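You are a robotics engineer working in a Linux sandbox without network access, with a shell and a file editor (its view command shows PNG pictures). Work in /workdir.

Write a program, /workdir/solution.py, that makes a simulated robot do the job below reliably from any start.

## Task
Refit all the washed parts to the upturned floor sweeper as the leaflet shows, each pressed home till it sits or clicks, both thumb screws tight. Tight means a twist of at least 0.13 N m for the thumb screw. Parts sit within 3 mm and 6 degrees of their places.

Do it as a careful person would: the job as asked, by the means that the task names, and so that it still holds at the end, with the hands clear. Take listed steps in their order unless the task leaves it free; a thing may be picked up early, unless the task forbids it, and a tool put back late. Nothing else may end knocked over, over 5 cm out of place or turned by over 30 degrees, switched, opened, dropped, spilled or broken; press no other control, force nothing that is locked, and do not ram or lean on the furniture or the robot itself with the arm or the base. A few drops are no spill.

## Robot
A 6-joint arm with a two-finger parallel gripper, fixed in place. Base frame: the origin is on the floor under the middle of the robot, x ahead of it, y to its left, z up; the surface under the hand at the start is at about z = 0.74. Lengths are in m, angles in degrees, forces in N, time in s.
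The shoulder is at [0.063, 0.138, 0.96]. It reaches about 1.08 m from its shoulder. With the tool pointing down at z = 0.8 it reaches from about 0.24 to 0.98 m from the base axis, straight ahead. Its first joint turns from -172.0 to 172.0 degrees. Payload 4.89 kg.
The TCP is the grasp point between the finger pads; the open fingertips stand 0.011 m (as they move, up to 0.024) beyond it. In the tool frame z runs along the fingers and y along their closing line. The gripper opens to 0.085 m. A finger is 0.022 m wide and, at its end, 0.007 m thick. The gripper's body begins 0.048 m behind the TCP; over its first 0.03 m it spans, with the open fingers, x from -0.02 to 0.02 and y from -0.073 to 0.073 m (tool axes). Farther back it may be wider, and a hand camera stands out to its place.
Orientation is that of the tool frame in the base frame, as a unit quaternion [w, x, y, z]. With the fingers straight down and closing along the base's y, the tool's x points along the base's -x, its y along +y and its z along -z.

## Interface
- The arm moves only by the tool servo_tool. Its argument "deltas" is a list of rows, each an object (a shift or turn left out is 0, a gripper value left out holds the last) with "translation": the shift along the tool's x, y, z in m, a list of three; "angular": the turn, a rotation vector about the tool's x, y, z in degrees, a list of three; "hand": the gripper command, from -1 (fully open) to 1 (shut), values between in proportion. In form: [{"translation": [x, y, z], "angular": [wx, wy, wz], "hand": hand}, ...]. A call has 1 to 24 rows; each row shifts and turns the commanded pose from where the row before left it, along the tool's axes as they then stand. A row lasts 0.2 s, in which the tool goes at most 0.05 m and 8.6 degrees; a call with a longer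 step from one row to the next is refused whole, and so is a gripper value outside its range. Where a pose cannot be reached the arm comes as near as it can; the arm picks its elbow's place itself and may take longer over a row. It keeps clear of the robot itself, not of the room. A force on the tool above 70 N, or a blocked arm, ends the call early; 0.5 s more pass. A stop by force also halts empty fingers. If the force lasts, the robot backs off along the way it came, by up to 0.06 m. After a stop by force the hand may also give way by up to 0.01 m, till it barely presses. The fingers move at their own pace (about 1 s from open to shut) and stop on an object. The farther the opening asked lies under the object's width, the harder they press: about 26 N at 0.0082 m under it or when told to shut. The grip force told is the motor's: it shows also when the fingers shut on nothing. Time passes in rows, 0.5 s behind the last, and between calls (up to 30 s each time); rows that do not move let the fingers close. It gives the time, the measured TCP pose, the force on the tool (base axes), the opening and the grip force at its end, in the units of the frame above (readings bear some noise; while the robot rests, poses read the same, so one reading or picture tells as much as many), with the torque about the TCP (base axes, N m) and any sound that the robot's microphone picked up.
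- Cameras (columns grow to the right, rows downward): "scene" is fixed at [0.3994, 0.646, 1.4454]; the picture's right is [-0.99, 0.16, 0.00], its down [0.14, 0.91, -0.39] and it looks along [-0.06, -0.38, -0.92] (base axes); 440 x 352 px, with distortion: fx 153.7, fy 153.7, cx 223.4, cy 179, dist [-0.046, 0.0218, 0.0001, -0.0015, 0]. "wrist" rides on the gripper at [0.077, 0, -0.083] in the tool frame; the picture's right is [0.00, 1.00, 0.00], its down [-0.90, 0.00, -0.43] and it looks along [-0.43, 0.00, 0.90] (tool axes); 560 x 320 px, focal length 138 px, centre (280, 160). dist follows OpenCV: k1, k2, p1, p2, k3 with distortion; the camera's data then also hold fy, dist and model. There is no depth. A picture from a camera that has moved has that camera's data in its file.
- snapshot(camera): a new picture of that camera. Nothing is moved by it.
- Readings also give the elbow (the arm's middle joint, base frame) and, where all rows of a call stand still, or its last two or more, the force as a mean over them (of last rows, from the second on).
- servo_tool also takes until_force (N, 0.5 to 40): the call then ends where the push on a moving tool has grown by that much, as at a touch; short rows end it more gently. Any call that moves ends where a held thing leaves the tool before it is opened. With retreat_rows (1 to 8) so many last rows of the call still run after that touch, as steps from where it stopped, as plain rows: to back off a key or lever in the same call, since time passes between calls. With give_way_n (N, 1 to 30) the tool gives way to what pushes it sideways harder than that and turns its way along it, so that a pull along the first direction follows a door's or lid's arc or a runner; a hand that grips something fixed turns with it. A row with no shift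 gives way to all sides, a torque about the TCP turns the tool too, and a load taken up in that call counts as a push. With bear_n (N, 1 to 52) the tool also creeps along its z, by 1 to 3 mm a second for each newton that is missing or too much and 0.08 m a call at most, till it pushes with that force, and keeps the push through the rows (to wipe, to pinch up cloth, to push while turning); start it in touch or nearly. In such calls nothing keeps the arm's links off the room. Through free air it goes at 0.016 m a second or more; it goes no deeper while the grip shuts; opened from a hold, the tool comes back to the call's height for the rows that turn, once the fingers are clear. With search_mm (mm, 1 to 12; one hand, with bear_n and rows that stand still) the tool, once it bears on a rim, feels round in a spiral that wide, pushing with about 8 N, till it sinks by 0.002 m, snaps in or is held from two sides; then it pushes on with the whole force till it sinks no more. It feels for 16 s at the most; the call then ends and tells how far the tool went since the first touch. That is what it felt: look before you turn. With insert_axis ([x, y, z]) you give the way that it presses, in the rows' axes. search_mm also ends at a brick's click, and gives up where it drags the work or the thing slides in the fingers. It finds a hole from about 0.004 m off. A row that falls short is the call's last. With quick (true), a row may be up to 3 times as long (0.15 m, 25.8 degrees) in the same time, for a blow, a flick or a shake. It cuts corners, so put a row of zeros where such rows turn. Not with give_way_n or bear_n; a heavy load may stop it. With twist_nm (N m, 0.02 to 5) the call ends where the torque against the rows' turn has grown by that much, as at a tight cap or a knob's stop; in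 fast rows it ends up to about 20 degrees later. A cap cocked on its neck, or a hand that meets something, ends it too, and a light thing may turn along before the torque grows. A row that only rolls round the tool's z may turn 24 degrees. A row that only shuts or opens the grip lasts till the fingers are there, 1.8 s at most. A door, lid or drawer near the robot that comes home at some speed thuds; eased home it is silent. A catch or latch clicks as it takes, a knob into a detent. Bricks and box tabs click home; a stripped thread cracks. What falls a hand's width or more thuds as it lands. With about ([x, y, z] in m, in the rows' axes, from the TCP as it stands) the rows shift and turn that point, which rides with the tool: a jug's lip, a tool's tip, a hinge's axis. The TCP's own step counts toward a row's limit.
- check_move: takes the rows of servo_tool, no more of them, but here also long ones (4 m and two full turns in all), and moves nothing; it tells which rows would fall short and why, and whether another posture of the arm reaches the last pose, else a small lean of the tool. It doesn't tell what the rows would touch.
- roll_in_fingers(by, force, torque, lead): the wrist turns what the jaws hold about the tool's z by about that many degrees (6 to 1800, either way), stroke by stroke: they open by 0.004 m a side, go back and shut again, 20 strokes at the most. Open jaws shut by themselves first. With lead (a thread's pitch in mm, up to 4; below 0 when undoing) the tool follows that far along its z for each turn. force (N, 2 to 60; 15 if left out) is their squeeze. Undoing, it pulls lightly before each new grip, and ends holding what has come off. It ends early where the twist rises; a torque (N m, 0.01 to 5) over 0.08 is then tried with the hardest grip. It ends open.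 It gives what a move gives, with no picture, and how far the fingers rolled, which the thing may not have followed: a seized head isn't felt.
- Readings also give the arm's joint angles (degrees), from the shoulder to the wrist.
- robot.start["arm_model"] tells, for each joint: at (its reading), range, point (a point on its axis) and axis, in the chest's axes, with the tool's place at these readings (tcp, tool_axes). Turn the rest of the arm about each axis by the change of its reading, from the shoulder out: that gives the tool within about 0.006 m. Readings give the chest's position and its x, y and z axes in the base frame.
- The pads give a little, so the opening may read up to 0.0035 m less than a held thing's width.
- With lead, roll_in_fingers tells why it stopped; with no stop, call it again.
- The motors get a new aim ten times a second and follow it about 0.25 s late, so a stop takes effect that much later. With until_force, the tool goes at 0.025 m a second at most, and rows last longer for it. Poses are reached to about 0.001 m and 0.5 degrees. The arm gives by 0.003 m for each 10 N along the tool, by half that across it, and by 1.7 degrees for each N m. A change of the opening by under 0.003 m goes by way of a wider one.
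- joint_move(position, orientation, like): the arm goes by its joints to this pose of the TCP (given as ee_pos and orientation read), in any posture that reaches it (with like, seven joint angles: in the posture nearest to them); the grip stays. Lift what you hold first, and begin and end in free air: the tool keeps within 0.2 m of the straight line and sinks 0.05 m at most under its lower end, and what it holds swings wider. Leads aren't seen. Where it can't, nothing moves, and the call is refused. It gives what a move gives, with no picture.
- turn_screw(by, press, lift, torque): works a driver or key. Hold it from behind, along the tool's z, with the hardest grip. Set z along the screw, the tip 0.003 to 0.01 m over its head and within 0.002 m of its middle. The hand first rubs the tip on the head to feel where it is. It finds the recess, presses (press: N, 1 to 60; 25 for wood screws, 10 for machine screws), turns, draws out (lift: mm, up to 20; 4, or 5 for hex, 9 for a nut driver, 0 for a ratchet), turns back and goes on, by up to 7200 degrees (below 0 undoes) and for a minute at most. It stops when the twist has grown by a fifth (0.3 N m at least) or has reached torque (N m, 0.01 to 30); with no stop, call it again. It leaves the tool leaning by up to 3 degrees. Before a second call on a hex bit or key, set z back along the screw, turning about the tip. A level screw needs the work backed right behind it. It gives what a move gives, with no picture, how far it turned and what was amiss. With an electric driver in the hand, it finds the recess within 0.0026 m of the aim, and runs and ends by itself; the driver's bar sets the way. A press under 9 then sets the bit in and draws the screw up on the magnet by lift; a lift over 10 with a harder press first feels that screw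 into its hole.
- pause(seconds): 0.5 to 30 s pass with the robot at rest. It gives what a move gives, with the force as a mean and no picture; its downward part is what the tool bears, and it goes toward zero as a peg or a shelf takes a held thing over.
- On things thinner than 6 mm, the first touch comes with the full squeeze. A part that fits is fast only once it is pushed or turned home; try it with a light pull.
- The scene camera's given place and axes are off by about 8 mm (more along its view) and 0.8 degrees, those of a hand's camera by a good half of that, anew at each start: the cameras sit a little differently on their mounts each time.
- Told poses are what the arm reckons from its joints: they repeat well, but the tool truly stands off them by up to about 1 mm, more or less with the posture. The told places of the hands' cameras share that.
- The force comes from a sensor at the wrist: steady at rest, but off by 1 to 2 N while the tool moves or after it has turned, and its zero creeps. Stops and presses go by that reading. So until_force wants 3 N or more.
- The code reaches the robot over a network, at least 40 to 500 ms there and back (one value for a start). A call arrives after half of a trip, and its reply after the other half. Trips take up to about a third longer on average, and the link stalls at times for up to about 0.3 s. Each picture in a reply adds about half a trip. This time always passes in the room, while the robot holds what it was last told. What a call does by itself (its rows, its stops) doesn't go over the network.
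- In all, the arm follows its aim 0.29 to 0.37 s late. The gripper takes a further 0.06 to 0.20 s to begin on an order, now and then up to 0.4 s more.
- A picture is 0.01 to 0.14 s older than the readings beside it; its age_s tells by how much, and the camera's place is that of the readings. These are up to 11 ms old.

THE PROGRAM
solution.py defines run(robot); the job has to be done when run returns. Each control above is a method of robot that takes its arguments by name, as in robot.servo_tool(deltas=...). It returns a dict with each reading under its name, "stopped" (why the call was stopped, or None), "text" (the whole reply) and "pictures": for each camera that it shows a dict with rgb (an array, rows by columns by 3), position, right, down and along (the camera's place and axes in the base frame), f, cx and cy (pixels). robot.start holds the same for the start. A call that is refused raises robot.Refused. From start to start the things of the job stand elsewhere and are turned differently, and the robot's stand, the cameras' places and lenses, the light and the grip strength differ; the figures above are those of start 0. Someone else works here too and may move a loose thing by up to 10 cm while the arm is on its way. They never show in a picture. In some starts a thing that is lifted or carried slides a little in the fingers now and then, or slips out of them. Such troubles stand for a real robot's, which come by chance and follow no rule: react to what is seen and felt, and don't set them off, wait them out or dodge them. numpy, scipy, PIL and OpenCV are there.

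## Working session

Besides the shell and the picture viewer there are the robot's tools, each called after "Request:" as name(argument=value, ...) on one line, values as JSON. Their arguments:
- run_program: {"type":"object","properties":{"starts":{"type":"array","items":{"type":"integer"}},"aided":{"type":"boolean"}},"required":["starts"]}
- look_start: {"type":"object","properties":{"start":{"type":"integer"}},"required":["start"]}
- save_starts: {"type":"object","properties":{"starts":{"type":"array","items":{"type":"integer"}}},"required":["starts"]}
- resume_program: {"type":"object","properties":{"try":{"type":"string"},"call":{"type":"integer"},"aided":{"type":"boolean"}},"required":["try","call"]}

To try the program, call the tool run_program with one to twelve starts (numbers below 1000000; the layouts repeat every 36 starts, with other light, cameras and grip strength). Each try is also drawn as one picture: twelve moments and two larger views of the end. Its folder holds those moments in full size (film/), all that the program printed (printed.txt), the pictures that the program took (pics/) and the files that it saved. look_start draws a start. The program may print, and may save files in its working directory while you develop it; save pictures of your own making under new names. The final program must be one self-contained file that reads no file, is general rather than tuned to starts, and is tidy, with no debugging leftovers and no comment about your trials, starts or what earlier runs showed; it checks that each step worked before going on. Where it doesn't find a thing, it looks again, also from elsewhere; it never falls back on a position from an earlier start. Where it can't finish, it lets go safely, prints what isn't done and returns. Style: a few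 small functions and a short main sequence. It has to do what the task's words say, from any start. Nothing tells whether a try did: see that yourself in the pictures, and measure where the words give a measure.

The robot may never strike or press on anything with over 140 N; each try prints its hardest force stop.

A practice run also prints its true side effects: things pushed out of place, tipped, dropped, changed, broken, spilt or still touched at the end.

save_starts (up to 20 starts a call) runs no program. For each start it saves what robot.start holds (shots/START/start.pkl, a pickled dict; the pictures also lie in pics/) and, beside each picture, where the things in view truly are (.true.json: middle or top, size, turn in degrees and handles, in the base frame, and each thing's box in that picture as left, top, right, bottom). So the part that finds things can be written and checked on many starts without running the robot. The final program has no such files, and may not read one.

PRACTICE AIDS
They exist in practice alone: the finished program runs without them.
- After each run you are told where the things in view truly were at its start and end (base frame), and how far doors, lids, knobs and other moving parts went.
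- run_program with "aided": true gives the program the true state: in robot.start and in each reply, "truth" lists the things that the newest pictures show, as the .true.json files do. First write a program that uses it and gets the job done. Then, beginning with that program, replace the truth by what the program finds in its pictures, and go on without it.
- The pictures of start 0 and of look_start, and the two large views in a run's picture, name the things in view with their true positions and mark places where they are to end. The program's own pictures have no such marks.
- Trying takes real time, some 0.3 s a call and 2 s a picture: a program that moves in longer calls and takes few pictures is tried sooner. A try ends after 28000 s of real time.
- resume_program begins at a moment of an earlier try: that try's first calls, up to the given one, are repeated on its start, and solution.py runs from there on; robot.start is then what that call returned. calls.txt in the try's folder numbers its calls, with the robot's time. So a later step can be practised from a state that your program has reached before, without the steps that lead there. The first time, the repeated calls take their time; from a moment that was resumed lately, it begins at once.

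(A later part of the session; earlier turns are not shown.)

```bash
cd /workdir && ./lg runs/028_start99 | grep -E "^ #27[4-9]" | cut -c1-150; grep -c pop runs/028_*/log.txt | tr '\n' ' '; echo; ./ev 028_start100 wiper 1,200 | grep -v "bear_n" | cut -c1-125 | head -30;
```

```text
 #274 servo 7 p [477.7 494.7 880.] F [2.8 -2.5 1.5] w 58.8 g 0.0 
 #275 servo 12 {until_force: 6} p [477.1 494. 825.8] F [0.3 0. 0.3] w 58.8 g 0.0 
 #276 servo 2 p [475.6 495. 826.8] F [-4.7 2. 1.8] w 51.6 g 30.6 
 #277 servo 10 {until_force: 12} p [477.2 494.8 850.9] F [-2.2 0.1 -1.2] w 51.6 g 31.1 {heard: pop}
 #278 servo 3 p [478.2 494.1 880.6] F [-1.2 -0.1 -0.2] w 51.2 g 31.4 
runs/028_start100/log.txt:1 runs/028_start101/log.txt:2 runs/028_start92/log.txt:2 runs/028_start93/log.txt:2 runs/028_start94/log.txt:2 runs/028_start95/log.txt:2 runs/028_start96/log.txt:2 runs/028_start97/log.txt:0 runs/028_start98/log.txt:2 runs/028_start99/log.txt:1 
recheck wiper 1.19 [-0.27 0.04 -0. 0. -0. -0.31] TRUE [-0.1 -0.5 13] yaw 0.6 tilt 0 foot -62
grip wiper 0.13 True [0. -0. 38 0. -0. 180] [0. 63 -8. 0. 0. 180]
 #140 12 {uf6} p [690 211 778] w 13 
 #144 3 p [690 211 876] w 0.0 DROP: left the tool 
TROUBLE it slipped out of the fingers
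recheck wiper 1.75 [-1.64 -48 7.9 16 133 105] TRUE [-0.7 0. 12] yaw 0.4 tilt 103 foot -66
recheck wiper 1.66 [-0.01 0.13 0.57 0. -0.1 0.02] TRUE [-0.7 -0.1 12] yaw 0.5 tilt 103 foot -66
grip wiper 482 False [4.23 18 8.65 -100 21 -26] [664 183 799 107 -44 95]
 #165 21 {uf6} p [717 232 806] w 35 STOP13 
TROUBLE something is in the way of the fingers
recheck wiper 1.57 [-0.05 -0.12 -0.51 -0. 0.16 -0.04] TRUE [-0.7 0. 12] yaw 0.4 tilt 103 foot -66
recheck wiper 1.49 [-0.55 -0. 0. 0. 0.25 -0.06] TRUE [-0.2 0. 12] yaw 0.1 tilt 103 foot -66
grip wiper 483 False [4.23 18 8.65 25 120 96] [664 170 799 -107 -44 -95]
nudge -40 [743 267 767 5.25 19 -29] [-42 -73 0.]
 #188 16 {uf6} p [744 267 804] w 0.0 STOP10 
recheck wiper 1.44 [0.31 0.16 0.7 0. -0.34 0.08] TRUE [-0.4 -0.1 12] yaw 0.4 tilt 103 foot -66
grip wiper 481 False [4.23 18 8.65 -100 21 -26] [664 183 799 107 -44 95]
 #203 13 {uf6} p [716 233 801] w 35 STOP6 
TROUBLE something is in the way of the fingers
recheck wiper 1.4 [0.1 -0.17 -0.73 -0. 0.04 -0.01] TRUE [-0.6 0. 12] yaw 0.4 tilt 103 foot -66
recheck wiper 1.39 [-0.02 0.01 0.06 0. 0.23 -0.05] TRUE [-0.6 0. 12] yaw 0.2 tilt 103 foot -66
grip wiper 483 False [4.23 18 8.65 25 120 96] [664 170 799 -107 -44 -95]
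nudge -44 [744 267 767 5.27 19 -29] [-42 -73 0.]
 #226 16 {uf6} p [744 267 804] w 0.0 STOP10 
recheck wiper 1.45 [-0.04 0.05 0.24 0. -0.24 0.06] TRUE [-0.5 -0. 12] yaw 0.4 tilt 103 foot -66
grip wiper 482 False [4.23 18 8.65 -100 21 -26] [664 183 799 107 -44 95]
 #241 12 {uf6} p [717 233 801] w 35 STOP6 
TROUBLE something is in the way of the fingers
recheck wiper 1.34 [-0.05 -0.04 -0.23 -0. 0.12 -0.03] TRUE [-0.5 0. 12] yaw 0.3 tilt 103 foot -66
recheck wiper 1.17 [0.24 -0.06 -0.23 0. 0.2 -0.05] TRUE [-0.7 0.1 12] yaw 0.1 tilt 103 foot -66
```

```bash
cd /workdir && ./ev 028_start100 filter 1,200 | grep -v "bear_n" | cut -c1-125 | head -24; ./ev 028_start100 cover 1,200 | grep -v "bear_n" | cut -c1-125 | head -20; for r in 97 101; do ./lg runs/028_start$r | grep -E "left the tool|FAILED" | grep -B1 FAILED | cut -c1-100; done
```

```text
recheck filter 1.39 [0.68 -0.13 -0. 0. 0. 0.05] TRUE [0.2 -0.4 17] yaw 0.3 tilt 0 foot -62
grip filter 0.05 True [0. 0. 47 -0. -0. -90] [-26 102 -28 0. -0. 180]
 #445 12 {uf6} p [871 123 787] w 21 
 #449 7 p [819 195 885] w 0.0 DROP: left the tool 
TROUBLE it slipped out of the fingers
recheck filter 1.29 [7.35 -11 0. 0. 0. -59] TRUE [1. 0.4 17] yaw -0.3 tilt 0 foot -62
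recheck filter 1.51 [0.05 0.59 -0. -0. -0. -0.35] TRUE [0.9 -0.2 17] yaw 0.0 tilt 0 foot -62
grip filter 0.06 True [0. 0. 47 -0. -0. -90] [-26 102 -28 0. -0. 180]
 #470 13 {uf6} p [825 206 787] w 21 
 #476 24 {uf5} p [599 504 845] w 11 STOP14 
 #477 13 {uf8} p [599 505 821] w 11 
 #482 9 {uf20} p [598 503 832] w 0.0 STOP9 
proud [-0.17] 
recheck filter 1.49 [0.03 0.41 -0. -0. -0. -0.05] TRUE [0.9 1.8 17] yaw 0.2 tilt 0 foot -62
grip filter 0.06 True [-0. -0. 47 0. -0. 90] [26 102 -28 -0. 0. 0.]
 #497 12 {uf6} p [404 780 786] w 22 
 #501 20 p [636 466 875] w 0.0 DROP: left the tool 
TROUBLE it slipped out of the fingers
recheck filter 1.07 [9.54 1.5 -4.13 -125 -2.59 128] TRUE [0.3 -0.7 17] yaw 63 tilt 90 foot -28
recheck filter 0.82 [1.1 1.31 0.73 1.61 -2.73 2.74] TRUE [-0.1 -1.5 16] yaw -5.2 tilt 90 foot -28
grip filter 277 False [-28 0. 25 -61 0. 169] [421 716 740 0. 0. -45]
 #522 12 {uf6} p [627 478 826] w 52 
 #524 10 {uf12} p [627 477 851] w 50 {heard: pop}
 #528 12 {uf4} p [401 736 785] w 50 STOP5 
recheck cover 1.85 [-0.47 -0.47 0. 0. 0. -0.29] TRUE [0.1 -0.9 7.] yaw 0.2 tilt 0 foot -62
grip cover 0.13 True [-0. 0. 24 0. -0. 0.] [0. -62 0. -0. 0. 0.]
 #730 12 {uf6} p [351 617 764] w 55 
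 #734 15 p [417 511 862] w 0.0 DROP: left the tool 
TROUBLE it slipped out of the fingers
recheck cover 0.38 [-26 3.62 21 -20 -4.43 -8.61] TRUE [1.6 4.7 1.2] yaw 2.6 tilt 134 foot -62
found 2 cover 0.83 [401 490 764 68 -132 -56] TRUE [-1.6 1.2 6.9] yaw 0.6 tilt 134 foot -62
recheck cover 0.93 [-0.36 -0.11 -0.24 -1.93 0.64 -0.48] TRUE [-1.3 1.1 7.2] yaw -0.2 tilt 134 foot -62
grip cover 840 False [41 32 -9.77 -20 -157 -70] [375 698 766 45 145 64]
 #755 12 {uf6} p [366 464 796] w 27 
 #756 2 p [365 465 797] w 0.0 STOP2: the held thing left the tool 
TROUBLE it slipped out of the fingers
recheck cover 0.54 [-2.48 -0.68 3.93 12 142 92] TRUE [2.3 4.1 1.] yaw 1.1 tilt 151 foot -66
recheck cover 0.36 [1.39 -1.29 4.42 0.65 -161 -72] TRUE [-1.2 1.1 6.3] yaw 0.3 tilt 151 foot -66
recheck cover 0.58 [0.81 -0.01 -0.26 -1.47 1.44 0.62] TRUE [1.5 4.1 1.4] yaw 0.9 tilt 151 foot -66
grip cover 85 True [0. 0. 20 -0. -0. -90] [0. -62 0. 0. 0. 180]
 #783 13 {uf6} p [394 494 786] w 85 STOP13 
TROUBLE something is in the way of the fingers
recheck cover 0.37 [-0.15 0.12 0.05 0.22 -0.51 0.01] TRUE [1.6 4. 1.3] yaw 0.8 tilt 151 foot -66
 #596 servo 9 p [139.5 665.7 869.2] F [-0.1 -0.7 -0.7] w 0.0 g 20.2 DROP: left the tool {heard: thud
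FAILED no filter is to be seen
 #313 servo 9 p [76.9 627.4 888.3] F [-0.5 0.2 -0.2] w 0.0 g 32.7 DROP: left the tool {heard: thud, 
FAILED no screw is to be seen
--
 #428 servo 10 p [348.9 342.7 881.] F [-0.2 -1.3 -0.1] w 0.0 g 35.8 DROP: left the tool {heard: thud
FAILED no caster is to be seen
```

```bash
cd /workdir && ls && wc -l src/* && cat final.sh build.sh && cat src/60_handle.py
```

```text
build.sh
dev
ev
final.sh
lg
pics
py
runs
shots
show
sm
solution.py
src
start0
tmp
trb
two
   29 src/00_head.py
  146 src/10_geometry.py
  117 src/20_models.py
  183 src/30_vision.py
  167 src/35_find.py
  112 src/40_arm.py
  265 src/50_bench.py
  165 src/60_handle.py
  284 src/70_steps.py
 1468 total
#!/bin/bash
# build the finished solution.py, without the dev lines
cd /workdir; python3 - "${1:-solution.py}" <<'P'
import glob,re,sys,ast,collections
text='\n\n\n'.join(open(f).read().strip('\n') for f in sorted(glob.glob('src/*.py')))+'\n'
text=''.join(l for l in text.splitlines(True) if not re.match(r'\s*log\(',l) and not l.rstrip().endswith('# log'))
open(sys.argv[1],'w').write(text); tree=ast.parse(text)
words=collections.Counter(re.findall(r'[A-Za-z_]\w*',text))
for node in ast.walk(tree):
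    names=[node.name] if isinstance(node,(ast.FunctionDef,ast.ClassDef,ast.alias)) else [node.id] if isinstance(node,ast.Name) and isinstance(node.ctx,ast.Store) else [node.attr] if isinstance(node,ast.Attribute) and isinstance(node.ctx,ast.Store) else []
    for n in names:
        if words[n]<2 and n not in('run','numpy'): print('unused',n)
    if isinstance(node,ast.FunctionDef):
        loads={n.id for n in ast.walk(node) if isinstance(n,ast.Name) and isinstance(n.ctx,ast.Load)}
        for n in {n.id for n in ast.walk(node) if isinstance(n,ast.Name) and isinstance(n.ctx,ast.Store)}|{a.arg for a in node.args.args}:
            if n not in loads and n!='_': print('unused in',node.name,n)
print(len(text.splitlines()),'lines, longest',max(map(len,text.splitlines())))
P
#!/bin/bash
# usage: build.sh [extra dev files]
cd /workdir; python3 - "$@" <<'P'
import glob,sys
open('solution.py','w').write('\n\n\n'.join(open(f).read().strip('\n') for f in sorted(glob.glob('src/*.py'))+sys.argv[1:])+'\n')
P
python3 -c "import ast;ast.parse(open('/workdir/solution.py').read())"
# ---------------------------------------------------------------- choosing a grip

BITE = 5.0  # how far the fingertips reach beyond the middle of a pinch
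HOVER = 55.0
Move = namedtuple('Move', 'cost grip goal final')  # a final goal is in the sweeper's frame; any other is a rest on the table


class Grip:
    """A way to hold a part: the tool's pose in the part's frame, and the width between the pads.

    A skewed grip comes at the part turned about the upright; the part turns into line as the fingers shut.
    """

    def __init__(self, rank, pinch, flip, lean, slide, skew, play):
        middle, self.width = pinch
        self.rank, self.skew, self.cost = rank, skew, abs(slide) + 2 * abs(skew) + 2 * (10 - play)
        self.gape = min(85, self.width + play + abs(skew))
        self.pads = pose(slide, 0, tip_depth(self.width + 0.4 * abs(skew)) - BITE)
        self.tool, self.approach = (middle @ pose(rz=flip + by) @ DOWN @ pose(ry=lean) @ inv(self.pads) for by in (0, skew))

    def fits(self, shape):
        return all(hand_shape(round(opening)).distance(T, shape.points).min() > gap
                   for T, opening, gap in ((self.tool, self.width + 3, 0), (self.approach, self.gape, 1.5)))

    def likeness(self, other):
        """The cost of resembling a grip that has failed."""
        return max(0, 40 - norm(turn_of(inv(self.approach) @ other.approach)) - 4 * abs(self.gape - other.gape))

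    def cramp(self, bench, part, tool, opening):
        """The cost of too little room for the hand with the fingers up to this wide."""
        return cramp(min(bench.room(shape, tool, part) for shape in (hand_shape(round(self.width)), hand_shape(round(opening)), WRIST)))

    def reach(self, bench, part, tool, opening):
        """The cost of coming down to this tool pose."""
        allowed = all(bench.allows(shifted(tool, z=z)) for z in (0, HOVER / 2, HOVER))
        return self.cramp(bench, part, tool, opening) if allowed else FAR


@lru_cache(maxsize=None)
def grips_of(kind):
    top, lying = SHAPES[kind].corners[:, 2].max(), 103 if kind == 'wiper' else 90
    pinches = [(pose(rz=turn) @ pose(offset, 0, height), width) for offset, height, turn, width in PINCHES[kind]]
    pinches += [(pose(z=top / 2, rx=s * lying), top) for s in SIDES]  # from foot to top, for a part that lies on its side
    gapes = [(0, 4.5)] + [(skew, 10) for skew in ([0] if kind == 'screw' else range(-36, 37, 12))]
    return [Grip(0 if kind in TURNS else rank, pinch, flip, lean, slide, *gape) for (rank, pinch), flip, lean, slide, gape
            in product(enumerate(pinches), (0, 180), range(-180, 180, 10), (0, -6, 6), gapes)]


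def snatches(part):
    """Rough grips across the top of a part as it lies, good only for getting it out of an awkward place."""
    points = apply(part.T, part.shape.points)
    for yaw, offset, depth in product(range(0, 180, 15), (0, -0.5, 0.5), (5, 12, 20)):
        frame = pose(*part.centre, rz=yaw_of(part.T) + yaw) @ pose(offset * part.shape.reach)
        x, y, z = apply(inv(frame), points).T
        height = z[abs(x) < 11].max(initial=-FAR) - depth
        y = y[(abs(x) < 11) & (z > height - BITE)]
        for flip, lean in product((0, 180), (0, -25, 25)) if len(y) and np.ptp(y) < 75 else ():
            yield Grip(FAR, (inv(part.T) @ frame @ pose(0, (y.min() + y.max()) / 2, height), np.ptp(y)), flip, lean, 0, 0, 10)


def lean_of(tool):
    return np.degrees(np.arccos(np.clip(-tool[..., 2, 2], -1, 1)))


def strain(tool):
    lean, roll = lean_of(tool), abs(tool[..., 2, 1])
    return np.maximum(lean, 2 * lean - 50) + 300 * roll + FAR * ((lean > 62) | (roll > 0.4))


def cramp(room):
    return 30 * max(0, 0.5 - room)


def flips_left(kind, T):
    """How many quarter turns in the hand a part that lies like this needs to stand upright."""
    level = any(abs((T @ pose(rz=pinch[2]))[2, 1]) < 0.4 for pinch in PINCHES[kind])
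    return 0 if T[2, 2] > 0.7 else 1 if T[2, 2] > -0.4 and level else 2


def rests(bench, part):
    """Poses on the table that bring the part nearer to being fitted, each with its cost."""
    spots, now = bench.free_spots(part), flips_left(part.kind, part.T)
    as_it_lies = shifted(part.T, *-part.centre[:2], -apply(part.T, part.shape.corners)[:, 2].min())
    for rest in attitudes(part.kind, by_hand=True) + [as_it_lies]:
        flips = flips_left(part.kind, rest)
        cost = 100 + 160 * flips + 100 * part.moves * (flips >= now) + 100 * (rest is as_it_lies)
        for spot, yaw in product(spots * (flips <= now), range(0, 360, 45)):
            goal = pose(*spot[:2], TABLE_Z, rz=yaw) @ rest
            yield cost + 0.02 * norm(spot - part.centre) + cramp(bench.room(part.shape, shifted(goal, z=8), part) - 7), goal


def holds(part):
    """The grips that suit the way the part lies, the best first, each with its cost."""
    grips = [(grip.cost, grip) for grip in grips_of(part.kind)] + [(130 + grip.width, grip) for grip in snatches(part)]
    return sorted([(cost + strain(T) + twist(T) + sum(map(grip.likeness, part.failed)), grip)
                   for cost, grip in grips if strain(T := part.T @ grip.approach) < FAR], key=lambda hold: hold[0])


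def twist(tool):
    return max(0, abs(split(tool)[5]) - 90) / 20


def ending_costs(part, grip, ends, final):
    """The costs of letting go of the part at these poses. Only a screw goes into its place at a slant; a rest wants a deep hold."""
    tools = ends @ grip.tool
    askew = (grip.skew != 0) | (lean_of(tools) > (42 if part.kind == 'screw' else 12))
    shallow = norm((grip.tool @ grip.pads)[:3, 3] - part.shape.middle)
    return strain(tools) + np.where(final, strain(tools) + 10 * grip.rank + FAR * askew, min(2 * shallow, 40))


def onward_cost(bench, part, rest, step):
    """By how much the move after this rest is harder than it should be."""
    now, part.T = part.T, part.shape.settled(rest, TABLE_Z)
    part.moves += 1
    cost = best_move(bench, part, holds(part), step, False).cost - (20, 230, 390)[flips_left(part.kind, part.T)]
    part.T, part.moves = now, part.moves - 1
    return np.clip(cost, 0, 250)


def best_move(bench, part, grips, step, foresight=True):
    """The best move for a part: to its place in this step if there's a good grip for that, else to a rest on the table."""
    places = [] if bench.held or bench.on_sweeper(part) else [(0, bench.sweeper @ pose(*step.place))]
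    turns = [pose(rz=turn) for turn in range(0, 360, TURNS.get(part.kind, 180))]
    extras, ends, goals = map(np.array, zip(*[
        (extra, goal @ turn, n) for n, (extra, goal) in enumerate([*places, *rests(bench, part)]) for turn in turns]))
    final = goals < len(places)
    unforeseen, best = ~final & foresight, Move(FAR, None, None, False)
    for cost, grip in takewhile(lambda hold: hold[0] + extras.min() < best.cost, grips):
        costs = cost + ending_costs(part, grip, ends, final)
        if (costs + extras).min() < best.cost and not bench.held:
            costs += grip.reach(bench, part, part.T @ grip.approach, grip.gape) if grip.fits(part.shape) else FAR
        hopeful = np.argsort(costs + extras)[:np.sum(costs + extras < best.cost)]
        for n in (n for n in hopeful if costs[n] + extras[n] < best.cost):
            tool = shifted(ends[n] @ grip.tool, z=step.inside - 1 if final[n] else 3)
            costs[n] += twist(tool) + grip.reach(bench, part, tool, grip.width + 4 if final[n] else grip.gape)
            if costs[n] + extras[n] < best.cost and unforeseen[n]:
                extras[goals == goals[n]] += onward_cost(bench, part, ends[n], step)
                unforeseen[goals == goals[n]] = False
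            if costs[n] + extras[n] < best.cost:
                best = Move(costs[n] + extras[n], grip, inv(bench.sweeper) @ ends[n] if final[n] else ends[n], final[n])
    return best


def choose(bench, part, step):
    move = best_move(bench, part, [(0, part.grip)] if bench.held else holds(part), step, not bench.held)
    if not move.grip:
        bench.ghosts.append(Part(part.kind, part.T))
        raise Trouble('there is no way to hold it')
    log('grip', part.kind, move.cost, move.final, vec(move.grip.tool @ DOWN), vec(move.goal))
    return move


def pushes(bench, part):
    """Ways to push a part along the table, through its middle: the cost, the tool's pose behind the part, and the shift."""
    for yaw in range(0, 360, 15):
        frame = pose(*part.centre[:2], TABLE_Z + 5, rz=yaw_of(part.T) + yaw)
        along, across, _ = apply(inv(frame) @ part.T, part.shape.points).T
        behind, way = frame @ pose(along[abs(across) < 15].min() - 17), 85 * frame[:3, 0]
        crowding = cramp(bench.room(part.shape, shifted(part.T, *way[:2], 8), part)) / 10
        merit = bench.freedom(part, part.centre + way[None])[0] - crowding
        for turn, lean in product(range(0, 360, 90), (0, -20, 20)):
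            tool = behind @ pose(rz=turn + 90) @ DOWN @ pose(ry=lean) @ pose(z=-tip_depth(0))
            path = [(tool, None), (shifted(tool, *way / 2), part), (shifted(tool, *way), part)]
            room = min(bench.room(shape, T, but) if bench.allows(T) else -FAR for shape in (hand_shape(0), WRIST) for T, but in path)
            yield cramp(room) - merit, tool, way
```

```bash
cd /workdir && cat src/70_steps.py
```

```text
# ---------------------------------------------------------------- handling a part

def inspect(bench, part):
    """Look at the part from close by, aslant too if it may have tumbled, or else from higher up; gives whether it's still there."""
    x, y, z = bench.floor(part.kind, part.centre)
    spin = next((split(part.T @ grip.approach)[5].clip(-120, 120) for _, grip in holds(part)), 0)
    height = max(z + 115, apply(part.T, part.shape.corners)[:, 2].max() + 40) - TABLE_Z
    first = bench.arm.robot.n  # log
    stances = [(-45, -150, 0), (-45, 150, 0)] * (part.kind in bench.upset) + [(0, 0, 0)]
    views = [bench.look_from(*apply(join(x, y, 0, 0, 0, turn), stance)[:2], height, turn)
             for turn in (spin - np.copysign(100, spin), spin) for stance in stances]
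    note(bench, 'close', kind=part.kind, T=part.T, first=first)  # log
    if not bench.recheck(part, views):
        bench.search(part.centre)
    return part in bench.parts


def nudge(bench, part):
    """Push a part that the hand can't get round into the open, with the shut fingertips."""
    arm = bench.arm
    _, tool, way = min(pushes(bench, part), key=lambda push: push[0])
    log('nudge', _, vec(tool @ DOWN), way)
    part.failed.clear()
    bench.travel(shifted(tool, z=PLATE + 10), 0)
    if not arm.feel(tool, 6, 5):
        arm.feel(shifted(tool, *way), 10, 5)
        part.T = shifted(part.T, *0.7 * (arm.T - tool)[:2, 3])
    arm.go(shifted(arm.aim, *-0.05 * way[:2], HOVER))


def take(bench, part, move):
    arm, grip, tool = bench.arm, move.grip, part.T @ move.grip.approach
    part.failed.append(grip)
    part.pressed = False
    bench.travel(shifted(tool, z=HOVER + 40 * bool(grip.cramp(bench, part, shifted(tool, z=HOVER - 15), 85))), grip.gape)
    arm.feel(tool, 6, 5)
    bench.ghosts.append(Part(part.kind, part.T))
    if arm.T[2, 3] > tool[2, 3] + BITE + 1:
        raise Trouble('something is in the way of the fingers')
    arm.grip(0)
    x, _, z = apply(inv(arm.T @ grip.pads), (tool @ grip.pads)[:3, 3])
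    log('in hand', x, z)
    if arm.opening < grip.width / 2:
        arm.grip(grip.gape)
        raise Trouble('the fingers missed it')
    bench.ghosts.pop()
    bench.held, bench.in_hand, part.grip = part, pose(x, 0, z) @ inv(grip.tool), grip
    if bench.on_sweeper(part) and arm.feel(shifted(arm.aim, z=25), 12):
        let_go(bench, 4)
        raise Trouble('it is stuck')
    arm.go(shifted(tool, z=HOVER), step=20)
    if arm.opening < grip.width / 2 or move.final and not -3 < arm.opening - grip.width < 1.2:
        raise Trouble('it does not sit well in the fingers')
    part.failed.pop()


def carry(bench, T):
    """Bring the held part to pose T."""
    before = bench.arm.opening
    bench.travel(T @ inv(bench.in_hand), None)
    if bench.arm.opening < before / 2:
        raise Trouble('it slipped out of the fingers')


def let_go(bench, by):
    part, bench.held = bench.held, None
    part.T = bench.arm.T @ bench.in_hand
    bench.arm.grip(bench.arm.opening + by)


def set_down(bench, move):
    arm, part = bench.arm, bench.held
    carry(bench, shifted(move.goal, z=25))
    arm.feel(shifted(arm.aim, z=-30), 4)
    let_go(bench, move.grip.gape - arm.opening)
    part.T = part.shape.settled(part.T, TABLE_Z)
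    arm.go(shifted(arm.aim, z=HOVER))


def fit_in_hand(shape, T, view):
    """The held part's true pose: it may sit to one side on the pads, or have slid down."""
    pivot, fits = pose(*T[:3, 3], rz=yaw_of(view.tool)), []
    for x, z, slack in [(x, 0, (1.7, 0.3, 0.05)) for x in range(-6, 7, 3)] + [(0, z, (0.7, 0.3, 2)) for z in (-3, -6)]:
        start = pivot @ pose(x, 0, z) @ inv(pivot) @ T
        P, share = fit_edges(shape, start, [view], (*slack, 0.05, 0.05, 0.3), (4, 3, 2, 1.5), pivot=pivot)
        fits.append(((share + 0.1) * (1 - norm((P - T)[:3, 3] * (0.09, 0.09, 0.045))), P))
    log('hand', np.array([f[0] for f in fits]))
    return max(fits, key=lambda fit: fit[0])[1]


def aim(bench, step, move):
    """Hold the part over its place and look; gives the tool's pose with the part seated, and how far the part seems to have sagged."""
    arm, shape = bench.arm, bench.held.shape
    for _ in range(3):
        goal = bench.sweeper @ move.goal
        carry(bench, shifted(goal, z=step.entry + 15))
        view = arm.look()
        note(bench, 'aim', kind=step.kind, T=arm.T @ bench.in_hand, pads=arm.T @ move.grip.pads, sweeper=bench.sweeper)  # log
        T = fit_in_hand(shape, arm.T @ bench.in_hand, view)
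        log('slid', vec(inv(arm.T @ bench.in_hand) @ T), truth(bench, step.kind, T))
        bench.track(view, [(shape, T)])
        if norm((bench.sweeper @ move.goal - goal)[:3, 3]) < 8:
            break
    sag = (arm.T @ bench.in_hand - T)[2, 3]
    return shifted(bench.sweeper @ move.goal @ inv(T) @ arm.T, z=-sag), max(sag, 0)


def lower(arm, T):
    """Feel down to T, going on from wherever the sides of a pocket push the hand."""
    for force in (5, 8, 8):
        before = arm.T[2, 3]
        if not arm.feel(T, force, 2) or not T[2, 3] + 1 < arm.T[2, 3] < before - 0.5:
            return
        T = shifted(T, *(arm.T - T)[:2, 3])


def insert(bench, step, move):
    """Lower the held part into its place, feeling round where it meets a rim, and let go of it there."""
    arm, part = bench.arm, bench.held
    arm.heard = ''
    for search in (2.5, 4, 6):
        tool, sag = aim(bench, step, move)
        heights = np.arange(1.5, step.inside - 1, 0.5)
        end = next((h for h in heights if not move.grip.cramp(bench, part, shifted(tool, z=h), move.grip.width + 6)), heights[-1])
        arm.go(shifted(tool, z=step.entry + 4 + sag))
        lower(arm, shifted(tool, z=end))
        log('end', end, 'off', vec(inv(tool) @ arm.T))
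        on_rim = arm.T[2, 3] > tool[2, 3] + step.inside and 'snap' not in arm.heard
        if on_rim:
            arm.follow([arm.aim] * 2, bear_n=9, search_mm=search, insert_axis=(-arm.T[2, :3]).tolist())
            log('off', vec(inv(tool) @ arm.T))
        if arm.T[2, 3] < tool[2, 3] + step.inside + sag or 'snap' in arm.heard:
            let_go(bench, 4)
            arm.go(shifted(arm.aim, z=45))
            if on_rim:
                bench.track(arm.look(), [(part.shape, part.T)])
            part.T = bench.sweeper @ move.goal
            return
        arm.go(shifted(arm.aim, z=15))
    raise Trouble('it would not go in')


def over_top(bench, step, along, opening):
    """The upright tool pose at which the fingertips are level with the top of the fitted part."""
    T = bench.sweeper @ pose(*step.place) @ pose(along, 0, step.top + tip_depth(opening))
    poses = [T @ pose(rz=turn) @ DOWN for turn in range(0, 360, 180 if step.kind == 'bearing' else 90)]
    return min(poses, key=lambda P: abs(split(P)[5] - split(bench.arm.aim)[5]) + FAR * (not bench.allows(P)))


def press_home(bench, step, click):
    """Press on the part till it sits at its height and, if a click is due, has clicked."""
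    arm, opening = bench.arm, 14 if step.kind == 'bearing' else 0
    arm.grip(opening)
    for force in (20, 35):
        proud = []
        for along in step.presses:
            T = over_top(bench, step, along, opening)
            above = shifted(T, z=step.inside + 8)
            arm.go(above)
            arm.feel(shifted(T, z=-14), force, 5)
            if arm.T[2, 3] > T[2, 3] + 2 and len(step.presses) == 1:
                arm.follow([arm.aim] * 2, bear_n=force, search_mm=force / 5)
            proud.append(arm.T[2, 3] - T[2, 3])
            arm.go(above)
        log('proud', np.array(proud), arm.heard)
        seated = -3 < min(proud) and max(proud) < 2
        if seated and ('snap' in arm.heard or not click):
            return
    raise Trouble('it did not click' if seated else f'it stands {max(proud):.0f} mm proud')


def tighten(bench, step):
    """Turn a thumb screw that stands in its hole till it is tight."""
    arm = bench.arm
    head = over_top(bench, step, 0, 24)[:3, 3]
    arm.go(join(*head + (0, 0, 14), 0, 0, split(arm.T)[5]), 35)
    for _ in range(7):
        arm.feel(join(*head - (0, 0, 4.5), 0, 0, split(arm.T)[5]), 6)
        stopped = arm.call(arm.robot.roll_in_fingers, by=1800, force=20, torque=0.18, lead=0.8)
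        if stopped:
            arm.go(shifted(arm.aim, z=20), 35)
            if 'torque asked for' in stopped:
                return
    raise Trouble('it did not come tight')


def in_place(bench, step, part):
    off = inv(bench.sweeper @ pose(*step.place)) @ part.T
    return norm(off[:2, 3]) < 4 and off[2, 3] < step.inside and off[2, 2] > 0.99 and (part.kind in TURNS or abs(off[1, 0]) < 0.1)


def bring(bench, step, part):
    """Put the part in its place, or else lay it so that it is easier to take; gives whether it got to its place."""
    move = choose(bench, part, step)
    awkward = move.grip.cramp(bench, part, part.T @ move.grip.approach, move.grip.gape) + 40 * len(part.failed) > 100
    if awkward and bench.floor(part.kind, part.centre)[2] == TABLE_Z:
        nudge(bench, part)
        return False
    take(bench, part, move)
    if move.final:
        insert(bench, step, move)
    else:
        part.moves += 1
        set_down(bench, move)
    return move.final


def attempt(bench, step, part):
    """Look at the part, bring it to its place unless it is there, and make it fast."""
    if not inspect(bench, part):
        return
    there = in_place(bench, step, part) and not part.pressed
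    if there or bring(bench, step, part):
        part.pressed = True
        if step.kind == 'screw':
            tighten(bench, step)
            if QUICK: step = step._replace(top=36)  # log
        press_home(bench, step, step.kind in CLICKING and not there)
        part.fitted = True


def recover(bench, step, part):
    """After a mishap: put down what is held, draw back and look where things are now."""
    arm = bench.arm
    bench.upset.add(part.kind)
    with suppress(Trouble):
        arm.go(shifted(arm.aim, z=25), step=6)
    if bench.held:
        part.T = arm.T @ bench.in_hand
        if arm.opening > 1:
            set_down(bench, choose(bench, part, step))
            bench.ghosts.append(Part(part.kind, part.T))
        part.T, bench.held = part.shape.settled(part.T, bench.floor(part.kind, part.centre)[2]), None
    bench.search(part.centre)


def stand_clear(bench):
    """Put down what is still held, and take the open hand out of the way."""
    arm = bench.arm
    if bench.held:
        with suppress(Trouble):
            arm.feel(shifted(arm.aim, z=TABLE_Z - arm.T[2, 3]), 4)
        let_go(bench, 10)
    with suppress(Trouble):
        arm.go(shifted(arm.aim, z=80))
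        arm.grip(85)


def refit(bench, step):
    """Do one step of the leaflet, trying again after any mishap."""
    for _ in range(14):
        part = bench.loose(step.kind)
        log('=====', step.kind, vec(part.T))
        for action in (attempt, recover, recover):
            try:
                action(bench, step, part)
                break
            except Trouble as trouble:
                print(f'{step.kind}: {trouble}')
                log('TROUBLE', trouble)
        else:
            stand_clear(bench)
        if part.fitted:
            return
        bench.upset.add(step.kind)
    raise Trouble(f'the {step.kind} could not be fitted')


def run(robot):
    robot = Spy(robot)  # log
    bench, to_do = Bench(robot), list(STEPS)
    try:
        bench.find_sweeper()
        bench.survey()
        log('missing', bench.missing())
        while to_do:
            keep(bench)  # log
            refit(bench, to_do[0])
            to_do.pop(0)
        print('All parts are fitted and both screws are tight.')
    except (Trouble, robot.Refused) as trouble:
        print(f'Stopped: {trouble}. Not fitted:', ', '.join(step.kind for step in to_do))
    stand_clear(bench)
    final(bench)  # log
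```

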